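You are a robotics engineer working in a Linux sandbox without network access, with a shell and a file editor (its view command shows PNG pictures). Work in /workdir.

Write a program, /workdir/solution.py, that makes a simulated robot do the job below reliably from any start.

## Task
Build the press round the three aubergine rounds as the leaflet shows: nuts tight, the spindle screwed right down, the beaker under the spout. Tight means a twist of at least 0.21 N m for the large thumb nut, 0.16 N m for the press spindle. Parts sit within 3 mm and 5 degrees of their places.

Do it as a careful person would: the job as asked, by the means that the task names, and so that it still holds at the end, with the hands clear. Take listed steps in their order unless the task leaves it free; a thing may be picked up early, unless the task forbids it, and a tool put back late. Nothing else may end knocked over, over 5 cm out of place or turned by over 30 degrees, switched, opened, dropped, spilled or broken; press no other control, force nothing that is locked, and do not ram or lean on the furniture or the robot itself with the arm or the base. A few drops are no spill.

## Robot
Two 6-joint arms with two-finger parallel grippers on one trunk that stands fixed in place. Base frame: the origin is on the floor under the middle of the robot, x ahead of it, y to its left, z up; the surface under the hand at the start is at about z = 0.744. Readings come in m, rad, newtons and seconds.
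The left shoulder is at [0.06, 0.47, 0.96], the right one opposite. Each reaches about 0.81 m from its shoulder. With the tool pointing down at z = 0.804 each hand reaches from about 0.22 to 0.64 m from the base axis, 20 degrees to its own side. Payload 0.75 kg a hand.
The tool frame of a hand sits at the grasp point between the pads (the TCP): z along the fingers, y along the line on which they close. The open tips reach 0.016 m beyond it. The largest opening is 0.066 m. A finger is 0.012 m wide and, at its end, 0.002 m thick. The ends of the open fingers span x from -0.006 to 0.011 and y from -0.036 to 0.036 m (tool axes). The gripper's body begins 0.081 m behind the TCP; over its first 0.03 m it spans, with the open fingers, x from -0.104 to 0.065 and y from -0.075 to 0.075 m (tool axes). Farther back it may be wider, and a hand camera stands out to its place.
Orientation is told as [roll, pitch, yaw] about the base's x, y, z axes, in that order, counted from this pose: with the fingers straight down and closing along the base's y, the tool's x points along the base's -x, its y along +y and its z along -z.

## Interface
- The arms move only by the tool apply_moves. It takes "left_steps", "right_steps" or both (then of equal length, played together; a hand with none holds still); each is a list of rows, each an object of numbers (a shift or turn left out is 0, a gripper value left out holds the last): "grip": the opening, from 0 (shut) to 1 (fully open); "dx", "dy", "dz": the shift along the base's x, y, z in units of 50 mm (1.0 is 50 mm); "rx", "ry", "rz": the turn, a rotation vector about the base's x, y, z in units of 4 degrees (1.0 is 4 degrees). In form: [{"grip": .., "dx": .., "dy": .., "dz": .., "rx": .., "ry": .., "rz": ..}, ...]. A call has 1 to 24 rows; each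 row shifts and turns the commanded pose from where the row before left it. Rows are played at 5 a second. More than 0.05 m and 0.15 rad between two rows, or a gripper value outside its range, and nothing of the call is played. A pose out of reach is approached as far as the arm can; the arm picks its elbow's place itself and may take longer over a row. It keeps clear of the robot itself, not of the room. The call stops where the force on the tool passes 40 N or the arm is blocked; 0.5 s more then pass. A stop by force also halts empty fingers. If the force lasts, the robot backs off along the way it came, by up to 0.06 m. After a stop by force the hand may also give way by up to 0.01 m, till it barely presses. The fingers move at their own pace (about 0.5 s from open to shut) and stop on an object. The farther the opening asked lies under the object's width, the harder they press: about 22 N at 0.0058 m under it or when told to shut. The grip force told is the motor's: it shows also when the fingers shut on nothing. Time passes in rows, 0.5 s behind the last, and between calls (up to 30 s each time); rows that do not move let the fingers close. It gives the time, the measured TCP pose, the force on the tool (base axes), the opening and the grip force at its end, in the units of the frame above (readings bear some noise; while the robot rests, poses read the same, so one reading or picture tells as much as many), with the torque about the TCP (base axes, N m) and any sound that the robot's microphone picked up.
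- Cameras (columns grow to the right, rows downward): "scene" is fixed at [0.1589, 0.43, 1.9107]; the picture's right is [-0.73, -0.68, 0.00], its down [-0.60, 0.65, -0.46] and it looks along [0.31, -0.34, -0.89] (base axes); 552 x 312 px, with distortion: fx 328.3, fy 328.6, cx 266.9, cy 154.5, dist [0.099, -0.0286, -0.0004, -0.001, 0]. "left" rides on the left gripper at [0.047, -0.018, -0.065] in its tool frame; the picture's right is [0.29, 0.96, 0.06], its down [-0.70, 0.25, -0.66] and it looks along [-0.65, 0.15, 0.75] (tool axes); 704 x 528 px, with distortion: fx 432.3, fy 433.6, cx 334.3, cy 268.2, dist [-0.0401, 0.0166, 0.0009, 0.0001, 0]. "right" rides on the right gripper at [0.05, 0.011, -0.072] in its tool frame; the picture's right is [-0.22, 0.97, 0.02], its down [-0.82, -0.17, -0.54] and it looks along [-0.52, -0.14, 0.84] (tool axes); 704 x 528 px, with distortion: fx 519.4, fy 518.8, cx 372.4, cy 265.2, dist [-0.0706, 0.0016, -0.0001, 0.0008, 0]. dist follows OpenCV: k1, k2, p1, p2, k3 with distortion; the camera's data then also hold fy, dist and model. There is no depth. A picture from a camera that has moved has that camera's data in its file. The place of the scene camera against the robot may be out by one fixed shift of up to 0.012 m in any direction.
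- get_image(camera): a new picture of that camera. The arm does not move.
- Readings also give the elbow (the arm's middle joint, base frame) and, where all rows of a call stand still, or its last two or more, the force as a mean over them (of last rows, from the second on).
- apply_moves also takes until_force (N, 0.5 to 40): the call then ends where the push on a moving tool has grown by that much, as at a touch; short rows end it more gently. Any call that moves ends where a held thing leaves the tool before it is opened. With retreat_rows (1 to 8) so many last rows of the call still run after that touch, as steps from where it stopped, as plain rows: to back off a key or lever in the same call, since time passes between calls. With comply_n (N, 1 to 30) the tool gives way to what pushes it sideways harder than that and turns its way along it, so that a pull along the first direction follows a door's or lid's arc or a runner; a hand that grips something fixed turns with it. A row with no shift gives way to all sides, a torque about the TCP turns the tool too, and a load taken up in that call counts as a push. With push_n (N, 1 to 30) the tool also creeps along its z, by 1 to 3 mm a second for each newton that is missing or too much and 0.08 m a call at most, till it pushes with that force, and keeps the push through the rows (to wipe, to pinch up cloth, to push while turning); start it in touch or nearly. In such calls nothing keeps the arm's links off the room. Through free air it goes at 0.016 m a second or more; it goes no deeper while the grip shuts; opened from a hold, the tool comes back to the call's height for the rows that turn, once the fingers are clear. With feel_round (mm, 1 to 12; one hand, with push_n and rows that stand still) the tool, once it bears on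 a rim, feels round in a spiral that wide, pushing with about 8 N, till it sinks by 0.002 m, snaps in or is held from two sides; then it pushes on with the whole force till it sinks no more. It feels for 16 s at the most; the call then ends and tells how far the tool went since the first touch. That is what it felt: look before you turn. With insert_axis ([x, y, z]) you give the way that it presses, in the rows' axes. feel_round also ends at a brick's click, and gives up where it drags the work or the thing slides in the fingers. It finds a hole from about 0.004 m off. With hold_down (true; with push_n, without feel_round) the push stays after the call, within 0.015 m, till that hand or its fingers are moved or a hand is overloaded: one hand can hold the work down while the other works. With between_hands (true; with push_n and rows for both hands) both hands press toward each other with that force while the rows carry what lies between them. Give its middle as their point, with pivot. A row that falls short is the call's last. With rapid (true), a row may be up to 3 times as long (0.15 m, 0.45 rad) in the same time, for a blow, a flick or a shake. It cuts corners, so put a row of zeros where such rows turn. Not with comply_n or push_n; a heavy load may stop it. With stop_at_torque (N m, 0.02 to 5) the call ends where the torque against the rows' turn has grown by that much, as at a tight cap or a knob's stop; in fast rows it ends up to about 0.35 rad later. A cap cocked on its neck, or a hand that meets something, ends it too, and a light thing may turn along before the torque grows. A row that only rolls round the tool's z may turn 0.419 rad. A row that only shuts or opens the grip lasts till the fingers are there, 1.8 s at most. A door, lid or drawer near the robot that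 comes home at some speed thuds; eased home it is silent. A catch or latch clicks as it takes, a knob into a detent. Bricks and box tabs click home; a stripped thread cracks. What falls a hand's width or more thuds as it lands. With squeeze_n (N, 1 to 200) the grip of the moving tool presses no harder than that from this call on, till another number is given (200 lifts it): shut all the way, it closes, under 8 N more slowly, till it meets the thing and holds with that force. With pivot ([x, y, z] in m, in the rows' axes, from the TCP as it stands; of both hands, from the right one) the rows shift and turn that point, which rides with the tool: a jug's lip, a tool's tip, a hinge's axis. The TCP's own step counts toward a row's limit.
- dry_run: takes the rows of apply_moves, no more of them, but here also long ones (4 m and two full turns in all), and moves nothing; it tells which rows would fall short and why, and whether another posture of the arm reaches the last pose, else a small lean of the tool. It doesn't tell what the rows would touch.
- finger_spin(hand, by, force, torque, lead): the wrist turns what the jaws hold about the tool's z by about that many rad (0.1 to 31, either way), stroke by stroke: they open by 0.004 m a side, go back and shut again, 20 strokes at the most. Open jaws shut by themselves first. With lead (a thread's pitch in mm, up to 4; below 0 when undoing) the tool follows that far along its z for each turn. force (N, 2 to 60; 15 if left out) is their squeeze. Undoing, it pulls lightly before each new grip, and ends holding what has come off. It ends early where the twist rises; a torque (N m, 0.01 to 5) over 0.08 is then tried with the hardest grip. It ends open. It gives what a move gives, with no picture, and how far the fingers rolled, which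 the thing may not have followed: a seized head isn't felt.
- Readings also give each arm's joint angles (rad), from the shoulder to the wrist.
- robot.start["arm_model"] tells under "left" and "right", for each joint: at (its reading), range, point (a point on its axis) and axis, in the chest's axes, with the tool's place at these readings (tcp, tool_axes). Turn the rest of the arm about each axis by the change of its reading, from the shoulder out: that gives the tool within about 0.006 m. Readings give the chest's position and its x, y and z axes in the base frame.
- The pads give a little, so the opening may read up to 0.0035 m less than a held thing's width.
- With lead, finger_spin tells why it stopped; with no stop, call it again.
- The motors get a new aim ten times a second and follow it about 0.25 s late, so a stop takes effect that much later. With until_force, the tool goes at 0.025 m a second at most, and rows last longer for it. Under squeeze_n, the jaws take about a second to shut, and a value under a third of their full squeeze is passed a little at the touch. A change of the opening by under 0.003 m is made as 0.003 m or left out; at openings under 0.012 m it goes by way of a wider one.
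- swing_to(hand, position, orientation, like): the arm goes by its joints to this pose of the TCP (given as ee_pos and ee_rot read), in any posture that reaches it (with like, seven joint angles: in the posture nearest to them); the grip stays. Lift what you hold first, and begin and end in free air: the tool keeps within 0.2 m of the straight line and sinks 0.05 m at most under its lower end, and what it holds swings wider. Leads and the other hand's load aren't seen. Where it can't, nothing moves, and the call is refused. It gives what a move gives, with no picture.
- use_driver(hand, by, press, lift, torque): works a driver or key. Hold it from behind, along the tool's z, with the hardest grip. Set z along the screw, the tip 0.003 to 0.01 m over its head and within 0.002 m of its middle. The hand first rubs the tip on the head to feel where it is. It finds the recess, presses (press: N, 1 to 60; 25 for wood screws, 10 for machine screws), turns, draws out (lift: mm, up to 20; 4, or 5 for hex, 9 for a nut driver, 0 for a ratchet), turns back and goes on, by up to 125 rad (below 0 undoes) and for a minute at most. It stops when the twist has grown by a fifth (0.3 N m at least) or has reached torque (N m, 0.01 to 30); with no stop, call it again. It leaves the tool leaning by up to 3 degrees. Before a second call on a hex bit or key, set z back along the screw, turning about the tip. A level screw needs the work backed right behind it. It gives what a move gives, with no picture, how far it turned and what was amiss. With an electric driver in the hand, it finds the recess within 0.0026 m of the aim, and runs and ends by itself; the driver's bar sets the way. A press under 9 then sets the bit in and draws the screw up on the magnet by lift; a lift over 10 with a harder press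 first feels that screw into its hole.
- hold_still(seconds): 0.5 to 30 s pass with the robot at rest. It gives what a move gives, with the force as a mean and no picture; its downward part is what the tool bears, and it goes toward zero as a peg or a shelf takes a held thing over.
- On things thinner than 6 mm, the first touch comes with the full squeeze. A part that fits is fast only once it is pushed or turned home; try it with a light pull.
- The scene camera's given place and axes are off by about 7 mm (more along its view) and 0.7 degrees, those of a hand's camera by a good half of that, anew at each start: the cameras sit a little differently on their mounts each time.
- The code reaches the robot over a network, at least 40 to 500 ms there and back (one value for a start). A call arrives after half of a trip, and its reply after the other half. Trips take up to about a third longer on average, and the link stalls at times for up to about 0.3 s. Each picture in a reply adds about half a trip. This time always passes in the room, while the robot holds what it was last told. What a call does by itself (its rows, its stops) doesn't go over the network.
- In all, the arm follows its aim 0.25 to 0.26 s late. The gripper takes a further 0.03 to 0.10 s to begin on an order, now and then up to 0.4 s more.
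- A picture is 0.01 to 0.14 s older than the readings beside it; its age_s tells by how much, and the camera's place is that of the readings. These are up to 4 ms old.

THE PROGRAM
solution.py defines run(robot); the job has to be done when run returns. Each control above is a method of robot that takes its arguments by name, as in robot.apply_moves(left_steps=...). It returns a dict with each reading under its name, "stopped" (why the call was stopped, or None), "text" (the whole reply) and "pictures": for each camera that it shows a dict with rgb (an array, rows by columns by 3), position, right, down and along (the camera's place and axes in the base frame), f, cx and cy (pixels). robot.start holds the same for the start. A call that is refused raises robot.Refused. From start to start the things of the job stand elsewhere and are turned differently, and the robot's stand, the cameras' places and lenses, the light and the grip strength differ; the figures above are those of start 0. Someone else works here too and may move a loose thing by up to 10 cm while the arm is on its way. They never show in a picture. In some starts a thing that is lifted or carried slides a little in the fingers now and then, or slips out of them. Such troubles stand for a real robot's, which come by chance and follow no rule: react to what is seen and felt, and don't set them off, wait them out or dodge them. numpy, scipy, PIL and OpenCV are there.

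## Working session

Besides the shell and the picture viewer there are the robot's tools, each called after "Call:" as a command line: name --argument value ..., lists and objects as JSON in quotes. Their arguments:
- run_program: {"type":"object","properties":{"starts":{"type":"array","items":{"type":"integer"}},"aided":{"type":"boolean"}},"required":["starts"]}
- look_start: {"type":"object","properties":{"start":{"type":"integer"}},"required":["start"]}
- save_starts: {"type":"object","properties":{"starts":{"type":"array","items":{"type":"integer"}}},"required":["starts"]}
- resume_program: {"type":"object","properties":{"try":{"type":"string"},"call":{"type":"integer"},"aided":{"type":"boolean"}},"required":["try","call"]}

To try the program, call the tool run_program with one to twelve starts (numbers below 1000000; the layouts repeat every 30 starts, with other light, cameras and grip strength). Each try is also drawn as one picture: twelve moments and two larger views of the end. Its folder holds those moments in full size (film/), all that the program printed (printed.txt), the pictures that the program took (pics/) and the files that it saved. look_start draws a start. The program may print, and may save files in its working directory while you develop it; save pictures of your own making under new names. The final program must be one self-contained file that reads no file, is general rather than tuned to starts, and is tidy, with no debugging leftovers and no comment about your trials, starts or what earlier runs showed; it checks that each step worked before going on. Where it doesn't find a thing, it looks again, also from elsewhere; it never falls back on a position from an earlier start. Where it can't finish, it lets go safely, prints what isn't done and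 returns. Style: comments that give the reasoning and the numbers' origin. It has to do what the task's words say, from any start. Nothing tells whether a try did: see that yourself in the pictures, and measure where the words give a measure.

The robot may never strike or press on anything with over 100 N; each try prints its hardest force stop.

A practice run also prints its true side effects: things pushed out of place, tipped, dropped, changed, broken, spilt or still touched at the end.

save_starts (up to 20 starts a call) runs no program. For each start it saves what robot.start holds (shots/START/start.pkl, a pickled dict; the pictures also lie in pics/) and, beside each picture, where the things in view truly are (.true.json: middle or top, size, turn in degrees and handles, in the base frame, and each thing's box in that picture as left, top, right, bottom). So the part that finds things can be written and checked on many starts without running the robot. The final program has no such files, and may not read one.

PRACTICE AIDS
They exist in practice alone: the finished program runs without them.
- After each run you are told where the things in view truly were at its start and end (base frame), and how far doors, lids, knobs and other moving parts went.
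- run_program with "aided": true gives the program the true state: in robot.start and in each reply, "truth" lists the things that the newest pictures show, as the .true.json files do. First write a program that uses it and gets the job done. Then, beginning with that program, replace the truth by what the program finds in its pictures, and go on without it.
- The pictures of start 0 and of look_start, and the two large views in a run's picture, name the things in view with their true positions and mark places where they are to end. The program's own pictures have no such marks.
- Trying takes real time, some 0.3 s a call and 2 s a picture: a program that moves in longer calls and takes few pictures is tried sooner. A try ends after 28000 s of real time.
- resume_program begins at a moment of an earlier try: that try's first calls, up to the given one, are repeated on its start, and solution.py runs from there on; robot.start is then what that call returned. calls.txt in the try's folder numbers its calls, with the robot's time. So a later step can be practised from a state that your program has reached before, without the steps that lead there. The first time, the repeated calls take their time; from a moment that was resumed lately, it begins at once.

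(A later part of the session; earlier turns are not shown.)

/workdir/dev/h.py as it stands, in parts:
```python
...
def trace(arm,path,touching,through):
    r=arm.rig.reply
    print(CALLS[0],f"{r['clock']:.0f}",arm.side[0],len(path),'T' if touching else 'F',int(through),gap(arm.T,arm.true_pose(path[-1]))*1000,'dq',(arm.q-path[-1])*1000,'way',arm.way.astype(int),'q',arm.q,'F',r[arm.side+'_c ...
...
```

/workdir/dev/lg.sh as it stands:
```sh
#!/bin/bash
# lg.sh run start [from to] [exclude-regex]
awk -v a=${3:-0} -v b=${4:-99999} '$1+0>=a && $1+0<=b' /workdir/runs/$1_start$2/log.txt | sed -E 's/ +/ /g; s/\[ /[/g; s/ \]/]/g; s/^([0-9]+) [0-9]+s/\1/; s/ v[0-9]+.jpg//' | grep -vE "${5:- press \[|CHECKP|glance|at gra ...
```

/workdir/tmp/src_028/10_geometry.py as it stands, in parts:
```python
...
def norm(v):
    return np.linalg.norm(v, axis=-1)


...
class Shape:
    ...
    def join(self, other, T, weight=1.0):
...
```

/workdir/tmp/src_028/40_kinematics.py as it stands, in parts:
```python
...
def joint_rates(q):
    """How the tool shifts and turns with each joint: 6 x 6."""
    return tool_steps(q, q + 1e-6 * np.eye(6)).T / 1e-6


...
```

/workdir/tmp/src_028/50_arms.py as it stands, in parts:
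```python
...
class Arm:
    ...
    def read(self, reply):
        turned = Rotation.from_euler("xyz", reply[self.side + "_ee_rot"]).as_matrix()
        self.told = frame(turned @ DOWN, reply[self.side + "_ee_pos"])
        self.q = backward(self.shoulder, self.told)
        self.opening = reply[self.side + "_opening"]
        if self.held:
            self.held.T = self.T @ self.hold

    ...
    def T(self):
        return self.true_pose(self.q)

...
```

```bash
cd /workdir; for s in 1 3 5 7 21; do echo == $s; grep -E 'turned|strokes|STOP|MISHAP|checked' runs/031_start$s/log.txt | awk '/strokes/{f=1} f' | sed -E 's/ +/ /g' | awk '/MISHAP/{exit} 1' | tail -5 | cut -c1-120; done; cat src/62_kinds.py; sed -n '/def best_stroke/,$p' src/65_planning.py
```

```text
== 1
902 2617s turned 0.424 [ 0.84 0.52 2.13 -4.73 -3.95 1.95] 0.100 27.600 33.100 
903 2629s turned 0.424 [ 0.08 -0.3 1.62 -1.68 -2.79 2.42] 0.080 27.600 32.900 
904 2633s turned 0.424 [-0.27 -0.25 1.42 0.2 -2.36 4.02] 0.050 27.600 32.900 
912 2650s turned 0.000 [-0.36 0.03 0.94 -2.65 0.64 19.99] 0.270 27.600 33.200 
913 2664s STOP stopped in row 17 (left hand): the held thing left the tool; the commanded pose is now the measured one 
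== 3
865 2580s turned 0.203 [ 0.15 -0.01 1.51 -3.19 5.11 6.06] 0.100 27.000 27.200 
866 2587s turned 0.203 [ 0.02 -0.15 1.01 -0.35 5.89 8.49] 0.120 27.000 26.700 
871 2602s turned 0.000 [ 0.87 0.17 1.25 -2.19 0.49 2.59] 0.090 27.000 26.900 
872 2616s turned 0.000 [ -1.57 -10.34 1.43 -24.72 3.23 12.36] 0.290 26.700 26.700 
873 2621s STOP stopped in row 3 (left hand): the held thing left the tool; the commanded pose is now the measured one 
== 5
884 2859s turned 0.934 [-0.98 -0.85 1.73 -2.32 -0.41 5.98] 0.050 27.700 33.500 
890 2880s turned 0.326 [-0.15 0.04 1.74 -0.42 1.59 5.41] 0.090 27.700 32.900 
891 2897s turned 0.326 [-0.42 -0.3 1.19 -1.05 4.52 3.76] 0.080 27.700 33.000 
892 2905s turned 0.326 [-0.17 -0.28 1.09 -2.78 4.68 37.95] 0.580 28.100 33.200 
897 2923s STOP stopped in row 5 (left hand): the held thing left the tool; the commanded pose is now the measured one 
== 7
856 2720s turned 0.296 [ 0.27 -0.09 1.54 2. -2.41 3.99] 0.070 26.800 32.900 
857 2724s turned 0.296 [ 0.5 -0.13 1.47 -0.17 -0.21 5.36] 0.160 26.800 33.100 
862 2740s turned 0.000 [ 1.14 0.08 0.91 -0.14 -0.2 4.45] 0.110 26.600 32.500 
863 2752s turned 0.000 [ -2.56 -8.52 0.97 -20.66 -5.6 -2.05] 0.240 26.400 32.600 
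864 2758s STOP stopped in row 5 (left hand): the held thing left the tool; the commanded pose is now the measured one 
== 21
878 2649s turned 0.090 [-0.61 0.54 0.96 2.03 2.45 11.63] 0.070 26.900 33.300 
879 2660s turned 0.090 [ -2.81 -8.15 0.98 -16.87 -3.71 5.76] 0.160 26.700 33.100 
880 2665s turned 0.090 [-9.03 -8.71 0.91 -8.23 9.8 2.26] 0.220 22.700 32.700 
885 2683s turned 0.000 [-3.51 0.58 1.52 -2.36 7.64 40.57] 0.610 27.300 32.700 
886 2691s STOP stopped in row 8 (left hand): the held thing left the tool; the commanded pose is now the measured one 
# ---------------------------------------------------------------- the parts and the leaflet's steps

PAD = np.array([3.7, 0, 11.8]) * MM     # where the fingers bear, in the tool frame: 4 mm behind their ends
ROUND = 24                              # a round part is tried at so many turns


class Grasp:
    def __init__(self, tool, width, cost):
        self.tool, self.width, self.cost = tool, width, cost

    def opening(self, spare):
        """An opening in whole mm that leaves so many mm on each side."""
        return min(round(self.width / MM + 2 * spare), 66)


class Kind:
    """A kind of part. Its origin is the middle of its underside as it sits in the press.

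    spins, flips: it looks the same after one so-manyth of a turn about z, and upside down.
    tilts: degrees about x and y by which it may also lie on the table.
    pinches: for each a point, the line of closing, the width there, and how much it is to be shunned.
    places: x, y, z and turn in the press. It comes in at the height `clear`, goes down `aside` off its place,
    meets a close fit at the height `entry`, and may be let go `drop` above its place.
    """

    def __init__(self, name, shape, side, spins, flips, tilts, pinches, places, clear,
                 entry=None, aside=0, drop=0, squeeze=FULL_SQUEEZE, pitch=0, black=None, usual=1, rocks=0.5, steady=(0,)):
        self.name, self.shape, self.side, self.spins, self.pinches = name, shape, side, spins, pinches
        self.squeeze, self.pitch, self.usual, self.rocks = squeeze, pitch * shape.mm, usual, rocks
        self.points = skin(shape.corners, 7 * MM)
        corners = np.concatenate(shape.corners)
        self.middle = UP * corners[:, 2].max() / 2
        self.radius = norm(corners - self.middle).max()
        ways_up = [np.eye(4), shift(*2 * self.middle) @ turn(EX, np.pi)][:1 + flips]
        self.likes = np.array([turn(UP, 2 * np.pi * k / spins) @ up for up in ways_up for k in range(spins)])
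        self.rests = []
        for tilt in [(0, 0), *tilts]:
            T = turn([*tilt, 0], DEG) @ shift(*-self.middle)
            self.rests.append(shift(z=-put(T, corners)[:, 2].min()) @ T)
        self.steady = [self.rests[k] for k in steady]
        self.places = [shift(*np.multiply(place[:3], shape.mm)) @ turn(UP, place[3] * DEG) for place in places]
        self.clear, self.aside, self.drop = clear * shape.mm, aside * shape.mm, drop * shape.mm
        self.entry = entry and entry * shape.mm
        self.black = black and UP * black * shape.mm

    def period(self, rest):
        """After what turn about the vertical it looks the same, lying that way."""
        if abs(rest[2, 2]) > 0.99:
            return 2 * np.pi / self.spins if self.spins < 8 else 0
        return np.pi if len(self.likes) > self.spins else 2 * np.pi

    @cached_property
    def grasps(self):
        """Each pinch from every angle, with the camera to either side, that keeps the hand off the part."""
        grasps, widest = [], 105 if len(self.likes) > self.spins else 172.5
        for point, axis, width, cost in self.pinches:
            ahead = -UP if axis[2] == 0 else EX
            for angle, side in itertools.product(np.arange(-widest, widest + 1, 7.5) * DEG, (1, -1)):
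                y, z = side * axis, rot(axis * angle) @ ahead
                R = np.c_[np.cross(y, z), y, z]
                grasp = Grasp(frame(R, np.multiply(point, self.shape.mm) - R @ PAD), width * self.shape.mm, cost)
                if not self.shape.holds(put(grasp.tool, np.concatenate(hand_points(grasp.opening(3))[:2]))).any():
                    grasps.append(grasp)
        return grasps

    @cached_property
    def too_low(self):
        """Which grasps would put the hand into the table, whichever steady way the part lies on it."""
        lying = np.concatenate([rest @ self.likes for rest in self.steady])
        return np.array([put(lying @ grasp.tool, hand_points(grasp.opening(5))[1])[..., 2].min(1).max() < 5 * MM
                         for grasp in self.grasps])

    def misfit(self, T, goal):
        """By how many m and rad the part at T misses the goal."""
        turns = inv(goal) @ T @ self.likes
        cosine = turns[:, 2, 2] if self.spins >= 8 else (np.trace(turns, axis1=1, axis2=2) - 2) / 2
        return norm(put(T, self.middle) - put(goal, self.middle)), np.arccos(min(cosine.max(), 1))


def leaflet(scale):
    """The kinds of part in the leaflet's order."""
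    def posts(z):
        return [(0, POST_Y, z, 0), (0, -POST_Y, z, 0)]

    def outward(degrees):
        return rot(UP * degrees * DEG)[:, 0]

    sleeve_top, stack_top, stave_top, bar_top = BLOCK_TOP + 50, FLOOR + 3 * 18, SLOT_BOTTOM + 100, POST_TOP + 16
    on_side = [(90, 0)]
    return [
        # Aubergine dents from 7 N on.
        Kind("aubergine round", Shape(scale).cylinder(28.7, 0, 18, bevel=1.5, top=0.3).circle(27.5, 18),
             "right", ROUND, True, on_side, [((0, 0, 9.5), EY, 58, 0), ((0, 0, 9), UP, 18, 3)],
             [(0, 0, FLOOR + 18 * k, 0) for k in range(3)], clear=stack_top, squeeze=4),
        Kind("sleeve", Shape(scale, 1.5).cylinder(12.7, 0, 50).circle(8.8, 50).circle(8.8, 0, face=-1),
             "right", ROUND, True, on_side, [((0, 0, 37), EY, 26, 0), ((0, 0, 25), EY, 26, 1), ((0, 0, 25), UP, 50, 2)],
             posts(BLOCK_TOP), clear=STUD_TOP + 10, entry=POST_TOP, drop=4, usual=2),
        Kind("hoop", hoop_shape(scale), "right", 2, True, [(0, 10), (0, -10), (6, 0), (-6, 0)],
             [(56.7 * outward(a) + z * UP, outward(a), 4, z / 4 - 1) for a in range(-60, 61, 15) for z in (6, 8.5)]
             + [((0, 72, 8), EX, 30, 4)],
             [(0, 0, sleeve_top, 0)], clear=STUD_TOP + 18, entry=POST_TOP, drop=4, rocks=4),
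        Kind("stave", Shape(scale, 2).box((-5.9, 5.9), (-12.8, 12.8), (0, 100), bevel=0.7),
             "left", 2, True, [(90, 0), (0, 90)],
             [((0, 0, 88), EX, 12, 0), ((0, 0, 90), EY, 26, 0.3), ((0, 0, 62), EX, 12, 2), ((0, 0, 62), EY, 26, 2)],
             [(*46 * outward(a)[:2], SLOT_BOTTOM, a) for a in (45, 0, 90, 135, -45, 180, -90, -135)],
             clear=stave_top + 13, entry=FLOOR, aside=-3, drop=6, steady=(0, 2)),
        Kind("pressing plate", plate_shape(scale),
             "right", ROUND, False, [(130, 0), (180, 0)], [((0, 0, 31), EY, 23, 0), ((-27, 0, 6), UP, 11, 2)],
             [(0, 0, stack_top, 0)], clear=stave_top + 13, entry=stave_top),
        Kind("crossbar", crossbar_shape(scale), "left", 2, True, [(0, 28), (0, -28), (0, 90)],
             [((0, y, 8.5), EX, 32, y / 9) for y in (0, 12, 25, 45)] + [((0, 0, 8), UP, 16, 2)],
             [(0, 0, POST_TOP, 0)], clear=STUD_TOP + 18, entry=STUD_TOP, drop=2, usual=3, rocks=5),
        Kind("thumb nut", nut_shape(scale), "left", 12, False, [(90, 0), (180, 0), (22, 0), (45, 0), (67, 0)],
             [((0, 0, 10), EY, 30.5, 0), ((0, 0, 13.5), EY, 30.5, 4), ((0, 0, 7.4), UP, 14.8, 2)],
             posts(bar_top), clear=STUD_TOP + 10, entry=STUD_TOP, drop=10, pitch=1.25, usual=6, rocks=7, steady=(0, 1, 2)),
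        Kind("spindle", spindle_shape(scale), "left", 8, False, [(91, 0), (76, 0), (62, 0), (106, 0), (180, 0)],
             [((0, 0, 65), EY, 40.4, 0), ((0, 0, 49), EY, 12, 2), ((0, 0, 24), EY, 11, 4)],
             [(0, 0, bar_top - 35.7, 0)], clear=STUD_TOP + 5, entry=bar_top, drop=20, pitch=1.75, squeeze=14, black=66, usual=5, rocks=7, steady=(2,)),
        Kind("beaker", beaker_shape(scale),
             "right", ROUND, False, [(90, 0), (180, 0)], [((0, 0, 25), EY, 44, 0)],
             [(-91, 0, 5.4, 0)], clear=25, aside=-18, squeeze=10),
    ]


class Part(Body):
    def __init__(self, kind, T):
        super().__init__(kind.shape, T)
        self.kind = kind
        self.place = None

    @property
    def middle(self):
        return put(self.T, self.kind.middle)

    def unsure(self, spread):
        """The doubt, widened by a turn of its flats if it has any."""
        return either(spread, doubt(0, (0, 0, 90 / self.kind.spins), self.T)) if self.kind.pitch else spread

    def sample(self):
        """A dozen points spread over the part."""
        return put(self.T, np.random.default_rng(0).permutation(self.kind.points)[:12])
def best_stroke(arms, kind, seat, heights):
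    """The arm and the tool poses of the best clockwise stroke for turning a part that is down in its seat.

    The press is too far off for an upright hand, so the hand leans, and swings round the thread's axis.
    Strokes are multiples of 45 degrees, so that the fingers meet the flats alike each time.
    """
    point, _, width, _ = kind.pinches[0]
    options = []
    for arm, lean, roll in itertools.product(arms, np.arange(0, 61, 7.5) * DEG, (0, np.pi)):
        R = leaned(np.arange(180, -180, -7.5) * DEG, lean, roll)
        poses = frames(R, put(seat, np.multiply(point, kind.shape.mm)) - R @ PAD)
        cost = strain(arm, poses, round(width) + 10, heights, kind.drop)
        for count in (6, 12, 18, 24):
            worst = np.lib.stride_tricks.sliding_window_view(cost, count + 1).max(1)
            options.append((worst.min() + 20 / count, arm, poses[worst.argmin():][:count + 1]))
    return min(options, key=lambda option: option[0])
```

```bash
cd /workdir; dev/lg.sh 031 22 350 400 | cut -c1-160; cat dev/tr.sh; dev/tr.sh 031 22 368 393
```

```text
350 placed [-0.28 0.69 0.64 3.26 3.26 -5.06] 
359 followed sleeve [0.55] [-0.33 -0.6 -0.41 -12.93 -5.16 0.03]
359 checked 0.678 0.798 [-0.4 -0.56 -0.41] 
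359 NEXT fit hoop 
366 followed hoop [0.55 0.52 0.48] [0.14 -0.25 0.79 0.3 1.22 5.41]
369 plan hoop right 16.500 3.803 [-0.3 -0.53 -0.79] [0.42 0.44 -0.79] True 
372 gripped 3.900 3.803 [1.87 0.24 -0.22 2.45 -1.9 -3.96] 
374 STOP stopped in row 4 (right hand): the force on the tool passed its limit at 40 N (the readings are from after the stop); the
374 MISHAP the right arm was stopped on its way ['persist', 'fit', 'fetch', 'set_down', 'move'] 
375 STOP stopped in row 5 (right hand): the force on the tool passed its limit at 40 N (the readings are from after the stop); the
375 MISHAP the right arm was stopped on its way ['persist', 'recover', 'set_down', 'move'] 
376 STOP stopped in row 5 (right hand): the force on the tool passed its limit at 40 N (the readings are from after the stop); the
376 MISHAP the right arm was stopped on its way ['persist', 'recover', 'set_down', 'move'] 
377 STOP stopped in row 6 (right hand): the force on the tool passed its limit at 40 N (the readings are from after the stop); the
377 MISHAP the right arm was stopped on its way ['persist', 'recover', 'set_down', 'move'] 
378 STOP stopped in row 6 (right hand): the force on the tool passed its limit at 40 N (the readings are from after the stop); the
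378 MISHAP the right arm was stopped on its way ['persist', 'recover', 'set_down', 'move'] 
386 followed hoop [0.53 0.52 0.49] [-0.93 -0.09 -0.1 -118.78 -39.42 -18.13]
#!/bin/bash
awk -v a=$3 -v b=$4 '$1+0>=a && $1+0<=b' /workdir/runs/$1_start$2/trace.txt | sed -E 's/ +/ /g; s/\[ /[/g; s/ \]/]/g'
368 823 r 16 F 1 [-0.4 1.63 2.71 3.06 -0.77 2.08] dq [1.71 -2.86 -2.41 2.15 3.24 0.02] way [1 1 1 1 -1 -1] q [0.48 1.12 0.69 0.36 0.73 -0.48] F [6.6, 3.2, 3.9] [-0.22, 0.22, 0.12] 14.0
369 824 r 2 F 1 [-0.4 -0.03 -1.62 -2.34 -0.74 -0.54] dq [1.04 0.44 4.18 -2.94 -4.59 1.32] way [-1 1 1 -1 -1 0] q [0.48 1.13 0.7 0.35 0.72 -0.48] F [7.2, 2.7, 3.5] [-0.02, 0.3, 0.1] 14.0
371 826 r 5 T 1 [0.35 0.21 -0.3 -3.09 6.02 3.32] dq [-0.67 10.02 -22.08 -3.26 19.13 2.95] way [-1 1 -1 1 -1 -1] q [0.48 1.18 0.66 0.36 0.71 -0.5] F [-25.1, -11.5, 6.8] [-0.2, 0.22, 0.11] 14.0
373 828 r 5 F 1 [-4.52 -2.51 -12.89 -10.43 21.77 -3.5] dq [0.35 8.46 18.05 -0.71 -3.22 3.79] way [1 -1 1 -1 1 1] q [0.48 1.14 0.71 0.35 0.73 -0.48] F [13.0, 6.6, -10.8] [0.27, -0.12, -0.1] 4.2
374 830 r 39 F 0 [319.61 -18.22 -9.38 95.39 84.32 2069.55] dq [-629.39 155.63 -311.28 657.12 -892.55 -2886.87] way [1 1 1 -1 1 1] q [0.5 1.13 0.72 0.33 0.79 -0.38] F [12.1, 7.4, -0.9] [-0.08, 0.34, 0.08] 4.2
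375 832 r 32 F 0 [286.92 150.39 -6.2 114.7 115.14 2056.16] dq [-394.64 528.16 -1097.46 776.14 -411.19 -2856.01] way [1 -1 1 -1 -1 1] q [0.5 1.13 0.69 0.3 0.84 -0.34] F [6.2, 3.8, -1.0] [-0.01, 0.28, 0.12] 4.2
376 834 r 32 F 0 [283.19 146.55 -0.74 149.38 160.61 2026.45] dq [-394.62 528.86 -1132.46 750.62 -335.8 -2800.25] way [1 -1 1 -1 -1 1] q [0.5 1.13 0.66 0.28 0.92 -0.28] F [-17.4, -9.3, 0.1] [-0.06, 0.32, 0.08] 4.2
377 836 r 32 F 0 [278.17 144.29 3.72 186.98 199.71 1989.25] dq [-391.79 528.64 -1159.58 731.45 -270.71 -2740.79] way [1 -1 1 -1 -1 1] q [0.5 1.13 0.63 0.26 0.98 -0.23] F [-24.3, -13.3, -0.1] [0.0, 0.14, 0.02] 4.2
378 838 r 32 F 0 [273.3 143.33 26.23 222.69 224.55 1925.22] dq [-384.53 498.52 -1184.39 701.73 -191.59 -2644.87] way [1 -1 1 -1 -1 1] q [0.51 1.1 0.61 0.23 1.06 -0.13] F [-11.7, -6.0, -1.2] [-0.09, 0.28, 0.02] 4.2
380 846 r 30 F 1 [8.79 4.22 21.81 -49.31 1.82 5.9] dq [1.13 -3.43 -67.88 -11.34 104.16 -44.66] way [1 -1 1 -1 -1 1] q [0.9 0.59 1.72 -0.48 1.36 2.47] F [9.8, 13.1, -9.2] [-0.16, 0.03, -0.16] 4.2
382 852 l 25 F 1 [3.22 -0.62 0.68 -2.75 -6.23 -1.1] dq [5.22 2.17 -3.92 0.63 -2.84 7.53] way [-1 1 -1 1 -1 -1] q [-1.27 0.41 1.67 0.05 0.4 -0.09] F [-0.8, 7.9, 2.9] [0.43, 0.11, -0.01] 66.0
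384 855 l 14 F 1 [0.92 1.93 1.16 2.57 10.6 -6.06] dq [7.08 0.11 -4.13 -13.35 13.24 9.29] way [1 1 -1 -1 1 -1] q [-1.18 0.57 0.9 -0.34 1.29 -0.76] F [-3.4, 9.1, -2.0] [0.18, -0.03, 0.02] 66.0
388 862 l 24 F 1 [2.56 0.25 -2.55 -0.73 6.49 -8.] dq [-4.42 11.79 -0.42 1.63 -5.05 3.69] way [1 -1 1 1 1 1] q [0.39 -0.43 1.93 -0.04 1.69 0.41] F [10.9, 3.9, 4.6] [0.02, -0.31, 0.01] 66.0
389 864 r 5 F 1 [-2.24 -1.16 0.95 -8.3 -3.01 -3.47] dq [5.09 -2.85 5.76 -3.41 6.73 10.56] way [-1 1 1 1 -1 -1] q [0.86 0.59 1.86 -0.43 1.09 2.48] F [2.6, 3.6, 0.6] [-0.26, -0.08, -0.04] 4.2
390 865 r 4 T 1 [-1.82 -1.49 0.37 -3.84 1.07 3.3] dq [2.21 -4.14 8.82 -2.5 -0.66 1.2] way [-1 1 -1 0 -1 0] q [0.85 0.61 1.86 -0.44 1.07 2.48] F [-10.2, -7.9, 6.5] [-0.19, 0.12, -0.17] 3.9
392 868 r 5 F 1 [0.59 -0.8 1.52 2.52 -7.34 5.49] dq [0.04 -7.83 8.16 -8.09 -6.5 3.07] way [0 -1 1 1 1 -1] q [0.85 0.54 1.87 -0.43 1.11 2.45] F [8.7, 10.0, -8.3] [0.02, -0.05, 0.05] 16.1
393 872 r 18 F 1 [-2.44 -1.74 2.89 -10.56 -14.97 2.2] dq [-7.35 -16.38 2.67 -4.33 -4.09 -9.89] way [-1 -1 1 1 1 -1] q [-0.39 -0.45 1.94 0.06 1.66 -0.39] F [10.4, -1.7, 5.3] [-0.22, -0.24, -0.04] 16.1
```

```bash
cd /workdir; cat src/60_room.py src/40_kinematics.py
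```

```text
# ---------------------------------------------------------------- keeping clear

AROUND = unit(np.array([way for way in itertools.product((-1.0, 0, 1), repeat=3) if any(way)]))


def skin(solids, step):
    """Points all over the solids, which are given by their corners, about step apart."""
    def between(a, b):
        return np.linspace(a, b, int(norm(b - a).max() / step * 1.5) + 2)

    points = []
    for corners in solids:
        low, high = np.split(corners, 2)
        for rings in (between(low, high), between(low, low.mean(0)), between(high, high.mean(0))):
            points.append(between(rings, np.roll(rings, 1, 1)).reshape(-1, 3))
    points = np.concatenate(solids + points)
    return points[np.unique(np.round(points / step), axis=0, return_index=True)[1]]


@cache
def hand_points(opening_mm):
    """Points in the tool frame: on the fingertips, sparsely on the rest of the hand, and densely on that."""
    solids = hand_shape(opening_mm).corners
    tips, fingers, body = solids[0:6:3], solids[1:3] + solids[4:6], solids[6:]
    return (np.concatenate([*tips, skin(tips, 5 * MM)]), np.r_[skin(fingers, 14 * MM), skin(body, 17 * MM)],
            np.concatenate([skin([solid], 7 * MM) for solid in fingers + body]))


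@cache
def forearm_points():
    return skin(forearm_shape().corners, 30 * MM)


class Heights:
    """A map of how high things reach. A pose that clears it can also be come to from straight above."""
    CELL, CORNER, SIZE = 1.5 * MM, np.array([0.1, -0.7]), (570, 1000)
    MARGINS = (0, 1.5, 3, 6, 12, 21)        # mm

    def __init__(self, bodies, ground):
        self.map = np.full(self.SIZE, ground, np.float32)
        for body in bodies:
            placed = Shape().join(body.shape, body.T, 0)
            for planes, corners in zip(placed.solids, placed.corners):
                self.stamp(planes, corners)

    def cells(self, points):
        index = ((points[..., :2] - self.CORNER) / self.CELL + 0.5).astype(np.int32)
        return tuple(np.clip(index[..., k], 0, self.SIZE[k] - 1) for k in (0, 1))

    def stamp(self, planes, corners):
        patch = tuple(slice(index.min(), index.max() + 1) for index in self.cells(corners))
        xy = np.moveaxis(np.mgrid[patch], 0, -1) * self.CELL + self.CORNER
        up = planes[:, 2] >= 0
        z = (planes[:, 3] + 0.3 * MM - xy @ planes[:, :2].T) / (planes[:, 2] + np.where(up, 1e-6, -1e-6))
        top = z[..., up].min(-1)
        self.map[patch] = np.maximum(self.map[patch], top * (top > z[..., ~up].max(-1)))

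    @cached_property
    def grown(self):
        sizes = [2 * round(margin * MM / self.CELL) + 1 for margin in self.MARGINS]
        return np.dstack([cv2.dilate(self.map, cv2.getStructuringElement(cv2.MORPH_ELLIPSE, (size, size))) + margin * MM
                          for size, margin in zip(sizes, self.MARGINS)])

    def margin(self, clouds):
        """For each cloud of points, the widest margin (mm) that it keeps; -1 where it touches."""
        return np.array([-1, *self.MARGINS])[(self.grown[self.cells(clouds)] < clouds[..., 2:]).all(-2).sum(-1)]

    def clearance(self, poses, points, denser=None):
        """The margin that the points keep at each pose. Where it is tight, the denser points decide."""
        batches = np.array_split(poses, len(poses) * len(points) // 100000 + 1)
        kept = np.concatenate([self.margin(put(T, points)) for T in batches])
        if denser is not None:
            tight = (0 <= kept) & (kept < self.MARGINS[-1])
            kept[tight] = self.clearance(poses[tight], denser)
        return kept


def sweep(a, b, pace):
    """Joints from a to b, a left out, in steps that take that share of a row."""
    q = np.linspace(a, b, 9)
    count = int(max(8 * row_shares(tool_steps(q[:-1], q[1:])).max(), abs(b - a).max() / 0.22) / pace) + 1
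    return np.linspace(a, b, count + 1)[1:]


def eased(before, path):
    """The path with its last step drawn out, so that the arm catches up before it stops or turns a corner."""
    last = [before, *path][-2]
    return [*path[:-1], *(path[-1] + (last - path[-1]) * k for k in (0.3, 0, 0))]


def raised(arm, q, lift):
    """The TCP so much higher: straight up if the joints allow, else tipped outward or drawn in a little."""
    T = shift(z=lift) @ arm.true_pose(q)
    outward, across, _ = about(2, q[0]).T
    tip, draw = (grid.ravel() for grid in np.meshgrid(np.arange(0, 1, 0.06), np.arange(0, 0.3, 0.01)))
    R = Rotation.from_rotvec(np.outer(-tip, across)).as_matrix() @ T[:3, :3]
    options = arm.joints(frames(R, T[:3, 3] - np.outer(draw, outward)))
    return options[(0.15 * tip + draw + 99 * np.maximum(min(leeway(q), 0.2) - leeway(options), 0)).argmin()]


class Room:
    """Where one arm can go with what it holds, among the things and the other arm."""

    def __init__(self, arm, heights):
        self.arm, self.heights = arm, heights
        other = arm.other
        # The robot itself keeps its wrists farther apart than their shapes need.
        self.other = cKDTree(np.r_[other.clouds(other.q[None])[0], links(other.shoulder, other.q)[1] + 0.06 * AROUND])
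        # Both arms are known by scattered points, and may be 20 mm closer than these. If they are that close
        # already, they still have to get apart.
        self.berth = min(20, self.apart(arm.clouds(arm.q[None]))[0] - 9)

    def apart(self, clouds):
        """How many mm each cloud keeps from the other arm, as far as it matters."""
        return self.other.query(clouds[:, ::2], distance_upper_bound=0.042)[0].min(1) / MM

    def margins(self, postures):
        out, dense = [], hand_points(round(self.arm.opening / MM))[2]
        for q in np.array_split(postures, len(postures) // 100 + 1):
            clouds = self.arm.clouds(q)
            kept = self.heights.margin(clouds)
            tight = (0 <= kept) & (kept < Heights.MARGINS[-1])
            kept[tight] = np.minimum(kept[tight], self.heights.clearance(self.arm.true_pose(q[tight]), dense))
            out.append(np.minimum(kept, np.maximum(self.apart(clouds) - self.berth, -1)))
        return np.concatenate(out)

    def escape(self, q, margin):
        """A straight way from q out to where the arm has that margin, which nowhere gets tighter."""
        arm = self.arm
        now = self.margins(q[None])[0]
        if now >= margin:
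            return q[None]
        T, (outward, across, _) = arm.true_pose(q), about(2, q[0]).T
        level = [-outward, across - outward, -across - outward, across, -across, outward]
        ways = [UP, UP - 0.3 * outward, -T[:3, 2], *[unit(way) + UP for way in level], *level]
        # A load that touches something may be threaded on it.
        for way in unit(np.array(ways[:1] if arm.held and now < 0 else ways)):
            path = arm.joints(frames(T[:3, :3], T[:3, 3] + np.outer(np.arange(0, 0.2, 0.005), way)))
            path = path[np.minimum.accumulate(leeway(path)) > min(leeway(q), 0) - 0.02]
            kept = self.margins(path)
            out = (kept >= margin).argmax()
            if out and kept[:out].min() >= min(now, 6) and (way[2] > 0.99 or (kept[8:out] >= 0).all()):
                return path[np.linspace(0, out, out // 4 + 2).astype(int)]

    def connect(self, start, goal, margin):
        """The corners of the shortest clear way between two postures, by way of higher and drawn-in ones."""
        def clear(a, b):
            between = sweep(a, b, margin / 70)
            return all(self.margins(q).min() >= margin for q in (between[::-5], between))

        if clear(start, goal):
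            return [start, goal]
        ends, random = np.array([start, goal]), np.random.default_rng(0)
        higher = [raised(self.arm, q, lift) for q in (*ends, ends.mean(0)) for lift in (0.03, 0.07, 0.13, 0.2, 0.3)]
        drawn_in = [np.r_[q[0], -0.3, 1.75, wrist] for q in ends for wrist in (q[3:], (0, 1.3, q[5]))]
        nodes = np.r_[ends, higher, drawn_in]
        nodes = np.r_[nodes, np.clip(random.choice(nodes, 50) + random.normal(0, 0.3, (50, 6)), LOWEST, HIGHEST)]
        nodes = nodes[self.margins(nodes) >= margin]
        lengths = norm((nodes - nodes[:, None]) * [1, 1, 1, 0.6, 0.6, 0.5]) + 0.2
        checked = set()
        for _ in range(150):
            way, toward = [0], dijkstra(lengths, indices=1, return_predecessors=True)[1]
            while way[-1] > 1 or way == [0]:
                way.append(toward[way[-1]])
            if way[-1] < 0:
                break
            for a, b in zip(way, way[1:]):
                if (a, b) not in checked and not clear(nodes[a], nodes[b]):
                    lengths[a, b] = lengths[b, a] = 0
                    break
                checked.add((a, b))
            else:
                return list(nodes[way])

    def route(self, goal):
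        """A clear path of joints to the goal, if there is one. The less room, the slower."""
        for margin, pace in ((21, 0.88), (12, 0.5), (6, 0.25)):
            out, back = self.escape(self.arm.q, margin), self.escape(goal, margin)
            corners = out is not None and back is not None and self.connect(out[-1], back[-1], margin)
            if corners:
                path = list(out)
                for a, b in zip(corners, corners[1:]):
                    # With the elbow nearly straight, its friction reads as a great force and stops a fast move.
                    path += eased(a, sweep(a, b, pace if min(a[2], b[2]) > 0.85 else 0.6 * pace))
                return path[1:] + (eased(back[-1], back[-2::-1]) if len(back) > 1 else [])

    def viewpoints(self, targets, distance):
        """Clear poses from which one of the targets shows just past the fingertips, and the camera's place in each."""
        arm = self.arm
        eye = arm.camera()[:3, 3]
        sight = unit(np.array([0.016, 0, 0.016]) - eye)
        aside, lean, roll, far = (grid.ravel() for grid in np.meshgrid(
            np.arange(-60, 61, 30) * DEG, np.arange(-20, 61, 10) * DEG, np.arange(-160, 161, 40) * DEG,
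            distance * np.array([1, 1.2, 1.45])))
        targets = np.random.default_rng(0).choice(targets, len(far))
        R = leaned(heading((targets - arm.shoulder).T) + aside, lean, roll)
        poses = frames(R, targets - R @ eye - far[:, None] * (R @ sight))
        poses = np.r_[poses[leeway(arm.joints(poses)) > 0.1], [arm.T]]
        poses = poses[(arm.joints(poses)[:, 2] > 0.75) & (self.margins(arm.joints(poses)) >= 21)]
        # The other hand needs room to go down with its load, and up again.
        for sink in (-0.03, 0.04, 0.08, 0.12) if arm.other.held else ():
            poses = poses[self.apart(arm.clouds(arm.joints(poses))[:, ::3] + sink * UP) > 30]
        if not len(poses):
            raise Mishap("there is no place to look from")
        return poses, (poses @ np.r_[eye, 1])[:, :3]

# ---------------------------------------------------------------- the arms' build (from arm_model)

UPPER_ARM, FOREARM, HAND, KINK = 0.30586, 0.3, 0.19975, 0.19597
# The joints are kept off their stops, off a straight elbow and off a straight wrist.
LOWEST = np.array([-1.45, -0.7, 0.48, -1.7, 0.25, -2.95])
HIGHEST = np.array([1.45, 1.19, 2.3, 1.7, 2.1, 2.95])
STOPS = np.array([[-3, -1.8, 0.25, -3, -1.8, -3.04], [3, 1.215, 3.1, 3, 2.19, 3.04]])
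DOWN = np.diag([-1.0, 1, -1])
WIDEST = 0.066


def about(axis, angles):
    R = np.zeros((*np.shape(angles), 3, 3))
    i, j = (axis + 1) % 3, (axis + 2) % 3
    R[..., axis, axis] = 1
    R[..., i, i] = R[..., j, j] = np.cos(angles)
    R[..., j, i] = np.sin(angles)
    R[..., i, j] = -R[..., j, i]
    return R


def frames(R, p):
    T = np.zeros((*np.broadcast_shapes(R.shape[:-2], np.shape(p)[:-1]), 4, 4))
    T[..., :3, :3], T[..., :3, 3], T[..., 3, 3] = R, p, 1
    return T


def leaned(toward, lean, roll=0.0):
    """Tool axes with the fingers leaning from straight down toward a heading."""
    return about(2, toward) @ about(1, -lean) @ DOWN @ about(2, roll)


def links(shoulder, q):
    """Elbow, wrist and tool axes for the joints (waist, shoulder, elbow, roll, pitch, roll)."""
    waist = about(2, q[..., 0])
    elbow = shoulder + UPPER_ARM * (waist @ about(1, q[..., 1] + KINK - np.pi / 2))[..., 0]
    forearm = waist @ about(1, q[..., 1] + q[..., 2] - np.pi / 2)
    axes = forearm @ about(0, q[..., 3]) @ about(1, q[..., 4]) @ about(0, q[..., 5]) @ about(1, np.pi / 2)
    return elbow, elbow + FOREARM * forearm[..., 0], axes


def forward(shoulder, q):
    _, wrist, axes = links(shoulder, q)
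    return frames(axes, wrist + HAND * axes[..., 2])


def tool_steps(a, b):
    """How the tool shifts and turns from each of the joints a to those of b."""
    A, B = forward(0, a), forward(0, b)
    turns = Rotation.from_matrix(B[..., :3, :3] @ A[..., :3, :3].swapaxes(-1, -2)).as_rotvec()
    return np.c_[(B - A)[:, :3, 3], turns]


def joint_rates(q):
    """How the tool shifts and turns with each joint: 6 x 6."""
    return tool_steps(q, q + 1e-6 * np.eye(6)).T / 1e-6


def row_shares(steps):
    """How much each step takes of what a row may do, 0.05 m and 0.15 rad."""
    return np.maximum(norm(steps[:, :3]) / 0.05, norm(steps[:, 3:]) / 0.15)


def backward(shoulder, T):
    """The joints for tool poses, elbow up and wrist bent down. Out of reach, the arm comes out straight."""
    x, y, z = np.moveaxis(T[..., :3, 3] - HAND * T[..., :3, 2] - shoulder, -1, 0)
    cosine = (x * x + y * y + z * z - UPPER_ARM ** 2 - FOREARM ** 2) / (2 * UPPER_ARM * FOREARM)
    bend = np.arccos(np.clip(cosine, -1, 1))
    rise = np.arctan2(z, np.hypot(x, y)) + np.arctan2(FOREARM * np.sin(bend), UPPER_ARM + FOREARM * np.cos(bend))
    waist = np.arctan2(y, x)
    W = about(1, rise - bend) @ about(2, -waist) @ T[..., :3, :3] @ about(1, -np.pi / 2)
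    return np.stack([waist, np.pi / 2 - KINK - rise, bend + KINK, np.arctan2(W[..., 1, 0], -W[..., 2, 0]),
                     np.arccos(np.clip(W[..., 0, 0], -1, 1)), np.arctan2(W[..., 0, 1], W[..., 0, 2])], -1)


def leeway(q):
    """How far (rad) the joints are from their limits; below 0 the pose can't be held."""
    return np.minimum(q - LOWEST, HIGHEST - q).min(-1)
```

```bash
cd /workdir; cat dev/d.py | head -70; cat > dev/w1.py <<'E'
exec(open('dev/d.py').read())
import re,glob
rows=[]
for f in sorted(glob.glob('runs/031_start*/trace.txt')):
    for l in open(f):
        w=l.split()
        a=[np.array([float(x) for x in re.split(r'[ ,]+',m.strip())]) for m in re.findall(r'\[([^\]]*)\]',l)]
        if w[4]=='F' and w[5]=='1': rows.append((f.split('start')[1].split('/')[0]+w[2],a[2],a[3],np.r_[a[4],a[5]]))
for key in sorted({r[0] for r in rows}):
    R=[r for r in rows if r[0]==key]
    tau=np.array([joint_rates(r[2]).T@r[3] for r in R]); way=np.array([r[1] for r in R])
    print(key,len(R),np.array([np.median((tau*way)[way[:,j]!=0,j]) for j in range(6)]),'p95',np.percentile(abs(tau),95,axis=0), 'minq2',min(r[2][2] for r in R), max(norm(r[3][:3]) for r in R))
E
python dev/w1.py
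```

```text
# dev: load all of src into this namespace, plus drawing and shape fitting helpers
import glob,pickle,json,sys,time,os
for _f in sorted(glob.glob('/workdir/src/*.py')): exec(compile(open(_f).read(),_f,'exec'))
np.set_printoptions(precision=4,suppress=True,linewidth=200)
if os.path.exists('tmp/a.png'): os.remove('tmp/a.png')
def toolpose(r,h): return frame(Rotation.from_euler('xyz',r[h+'_ee_rot']).as_matrix()@np.diag([-1.,1,-1]),r[h+'_ee_pos'])
def draw(pic,bodies,z=2,pad=30,others=(),flip=True,text=None):
    im=cv2.resize(pic.rgb[...,::-1],None,fx=z,fy=z,interpolation=cv2.INTER_CUBIC); us=[np.zeros((0,2))]
    im=(255*(im/255.)**.75).astype(np.uint8)
    for b in bodies:
        o=Outline(pic,b,[*bodies,*others]); us.append(o.pixels)
        if not len(o.pixels): continue
        off,w=pic.nearest_edges(o.pixels,o.normals,3)
        for p,of,ww in zip(o.pixels,off,w): cv2.circle(im,tuple(np.round(((p+.5)*z-.5)*8).astype(int)),6,(0,255,0) if ww>0 and abs(of)<1 else (255,100,0),-1,cv2.LINE_AA,3)
    u=np.vstack(us)
    if pad and len(u):
        a=np.maximum(u.min(0)-pad,0).astype(int)*z; b=(u.max(0)+pad).astype(int)*z; im=im[a[1]:b[1],a[0]:b[0]]
    im=im[::-1,::-1].copy() if flip else im
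    return im
def mosaic(ims,cols,w,h,name='tmp/a.png',texts=None):
    o=np.zeros(((len(ims)+cols-1)//cols*h,cols*w,3),np.uint8)
    for k,i in enumerate(ims):
        z=min(w/i.shape[1],h/i.shape[0]); i=cv2.resize(i,(int(i.shape[1]*z),int(i.shape[0]*z)),interpolation=cv2.INTER_AREA if z<1 else cv2.INTER_CUBIC)
        if texts: cv2.putText(i,str(texts[k]),(3,13),0,.45,(0,255,255),1,cv2.LINE_AA)
        o[k//cols*h:k//cols*h+i.shape[0],k%cols*w:k%cols*w+i.shape[1]]=i
    cv2.imwrite(name,o)
_count=Shape.count
def shapefit(build,par,views,reaches,fixed=(),sig=3.,quiet=False):
    """views: (picture, body, prior T, doubt, build args, others); shape parameters (mm) are shared"""
    from types import SimpleNamespace as NS
    names=[k for k in par if k not in fixed]; p0=dict(par); m=len(names)
    for K in reaches:
        cache={}
        def shapes(args):
            if args not in cache:
                rec=[]; Shape.count=lambda s,l:(rec.append(_count(s,l)),rec[-1])[1]
                out=[build(NS(**par),*args)]
                for k in names:
                    it=iter(rec); Shape.count=lambda s,l:next(it)
                    out.append(build(NS(**{**par,k:par[k]+.01}),*args))
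                Shape.count=_count; cache[args]=out
            return cache[args]
        H=np.eye(m)/sig**2; g=np.array([p0[k]-par[k] for k in names])/sig**2; back=[]; good=[]
        for pics,b,T0,sp,args,others in views:
            sh=shapes(args); b.shape=sh[0]; L=[]
            for pic in (pics if isinstance(pics,list) else [pics]):
                o=Outline(pic,b,others)
                if len(o.points)<5: continue
                eye=put(inv(b.T),pic.eye); P=put(b.T,sh[0].edges(eye)[0])
                from scipy.spatial import cKDTree
                idx=cKDTree(P).query(o.points)[1]
                off,w=pic.nearest_edges(o.pixels,o.normals,K); good.append(np.mean((w>0)&(abs(off)<1)))
                w=w*o.weight/(1+(off/(K*.4))**2)**2
                A=np.array([((pic.pixels(put(b.T,a.edges(eye)[0][idx]))-o.pixels)*o.normals).sum(1)/.01 for a in sh[1:]]).reshape(m,len(idx)).T
                A[abs(A)>60]=0
                L.append((A,np.einsum('nkp,np->nk',pic.pixel_rates(o.points,b.T[:3,3]),o.normals),w,off))
            if not L: continue
            A,B,w,off=map(np.concatenate,zip(*L))
            S=np.linalg.inv(sp@sp.T); Hb=np.linalg.inv(B.T@(B*w[:,None])+S); gb=B.T@(w*off)+S@gap(T0,b.T); C=A.T@(B*w[:,None])
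            H+=A.T@(A*w[:,None])-C@Hb@C.T; g+=A.T@(w*off)-C@Hb@gb; back.append((b,Hb,gb,C))
        x=np.linalg.solve(H,g) if m else np.zeros(0)
        for j,k in enumerate(names): par[k]+=x[j]
        for b,Hb,gb,C in back: b.T=nudged(b.T,Hb@(gb-C.T@x))
    if m and not quiet:
        sd=np.sqrt(np.diag(np.linalg.inv(H))); print(', '.join(f'{k}={par[k]:.2f}'+(f'(~{sd[j]:.1f})' if sd[j]>.25 else '') for j,k in enumerate(names)))
    return np.array(good)
def mkpic(d):
    T=d['T']; p=Picture(dict(rgb=cv2.imdecode(d['png'],1),f=d['focal'][0],fy=d['focal'][1],cx=d['centre'][0],cy=d['centre'][1],dist=d['dist'],right=T[:3,0],down=T[:3,1],along=T[:3,2],position=T[:3,3]))
    p.cover(fingers_shape(d['opening']),d['tool']); p.side=d['side']; return p
def survey(n,run='014'):
0l 256 [-0.2896  0.0474 -3.1957 -0.0259  0.2973 -0.0131] p95 [3.5052 3.5747 5.5932 0.7635 4.9293 0.0717] minq2 0.57 32.34130485926627
0r 243 [-0.2244  0.156  -3.4616  0.0552  0.831  -0.0086] p95 [3.0572 4.1109 6.432  0.7884 5.1628 0.1056] minq2 0.61 33.652043028618635
1l 207 [-0.3229  0.0395 -3.718   0.0487  1.089  -0.0227] p95 [3.1962 4.2105 6.5323 0.944  5.4252 0.1031] minq2 0.47 33.74374016021342
1r 190 [-0.1607 -0.2071 -3.7241  0.0603  0.671  -0.003 ] p95 [3.2892 3.9937 6.0417 0.8936 5.1147 0.0784] minq2 0.68 33.83577987870237
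21l 212 [-0.2509 -0.1129 -3.618   0.1286  0.7093 -0.0166] p95 [2.6235 4.3198 6.6231 0.9914 5.4343 0.0706] minq2 0.53 37.5314534757182
21r 181 [-0.3553 -0.1505 -3.7823  0.0995  0.5274 -0.0007] p95 [3.0533 4.4269 6.4056 0.7984 5.5423 0.0978] minq2 0.66 35.972350493121795
22l 81 [-0.2411 -0.3722 -2.9032  0.1157 -0.3954 -0.0107] p95 [2.491  3.5823 4.9046 0.8622 4.453  0.0855] minq2 0.81 23.739208074407202
22r 86 [-0.1681 -0.2827 -3.6956  0.0627  0.4734  0.0078] p95 [3.2458 4.3446 6.0462 0.7916 4.8587 0.0933] minq2 0.65 28.614856281309535
2l 198 [-0.133  -0.1373 -3.323   0.0624  0.3862 -0.0146] p95 [2.0169 4.1982 5.9291 0.853  5.0587 0.071 ] minq2 0.67 30.774989845652264
2r 181 [-0.2617 -0.1749 -3.3787 -0.0106  0.4936  0.0028] p95 [2.8109 4.4832 5.8894 0.7763 4.9434 0.106 ] minq2 0.62 34.302332282222444
3l 213 [-0.2051 -0.4538 -2.7565  0.0163  0.1833 -0.0179] p95 [1.5325 3.3502 5.1759 0.6115 4.1728 0.0779] minq2 0.64 30.942688958783137
3r 172 [-0.3625 -0.0639 -3.5402 -0.0788  0.307  -0.0014] p95 [2.9131 4.3456 6.0844 0.7583 5.0018 0.0992] minq2 0.66 35.12975946402138
5l 213 [-0.2833 -0.3719 -2.8685  0.1022 -0.1474 -0.0188] p95 [1.8682 3.3197 5.2059 0.665  4.3784 0.0733] minq2 0.67 30.936386343592233
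5r 173 [-0.2646 -0.1927 -3.4599  0.0514  0.5348 -0.0046] p95 [2.8229 4.3106 6.2122 0.8498 5.0774 0.0921] minq2 0.58 36.01305318908687
7l 194 [-0.1808 -0.0274 -3.4578  0.0399  0.5162 -0.0035] p95 [2.4623 3.9783 6.2473 0.8727 5.8333 0.0901] minq2 0.5 34.392731790307096
7r 175 [-0.2055 -0.3458 -2.462   0.0266 -0.0378 -0.0079] p95 [2.4093 3.8353 4.9315 0.8335 4.1916 0.1067] minq2 0.7 29.47490457999822
```

```bash
cd /workdir; cat >> dev/w1.py <<'E'
print()
Q=np.array([r[2] for r in rows]); W=np.array([r[1] for r in rows]); F=np.array([r[3][:3] for r in rows])
rad=F[:,0]*np.cos(Q[:,0])+F[:,1]*np.sin(Q[:,0])
for lo,hi in ((.4,.6),(.6,.7),(.7,.8),(.8,.9),(.9,1.1),(1.1,1.5)):
    out=[]
    for w1,w2 in ((1,-1),(-1,1),(1,1),(-1,-1)):
        m=(Q[:,2]>=lo)&(Q[:,2]<hi)&(W[:,1]==w1)&(W[:,2]==w2)
        out.append(f'({w1},{w2}) n{m.sum()} '+(f'{np.median(rad[m]):.0f} z{np.median(F[m,2]):.0f} max{norm(F[m]).max():.0f}' if m.any() else ''))
    print(lo,hi,' | '.join(out))
m=Q[:,2]<.85
print(np.linalg.lstsq(np.c_[W[m],np.ones(m.sum())],rad[m],rcond=None)[0])
E
python dev/w1.py | tail -8
```

```text
0.4 0.6 (1,-1) n6 -25 z-9 max29 | (-1,1) n9 32 z6 max38 | (1,1) n1 -4 z3 max5 | (-1,-1) n2 13 z-3 max29
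0.6 0.7 (1,-1) n35 -26 z-6 max32 | (-1,1) n31 31 z4 max37 | (1,1) n7 5 z4 max16 | (-1,-1) n8 3 z-8 max24
0.7 0.8 (1,-1) n119 -25 z-5 max31 | (-1,1) n51 30 z3 max36 | (1,1) n31 5 z4 max17 | (-1,-1) n21 0 z-7 max25
0.8 0.9 (1,-1) n133 -23 z-3 max29 | (-1,1) n49 27 z4 max34 | (1,1) n59 -0 z4 max18 | (-1,-1) n36 -0 z-7 max20
0.9 1.1 (1,-1) n207 -20 z-3 max26 | (-1,1) n124 23 z2 max30 | (1,1) n138 4 z4 max26 | (-1,-1) n88 -1 z-7 max26
1.1 1.5 (1,-1) n303 -16 z-1 max22 | (-1,1) n212 18 z0 max26 | (1,1) n238 3 z5 max21 | (-1,-1) n87 -1 z-7 max14
[ -0.2349 -13.2341   8.8431  -1.3312  -2.8002   0.848    2.2498]
```

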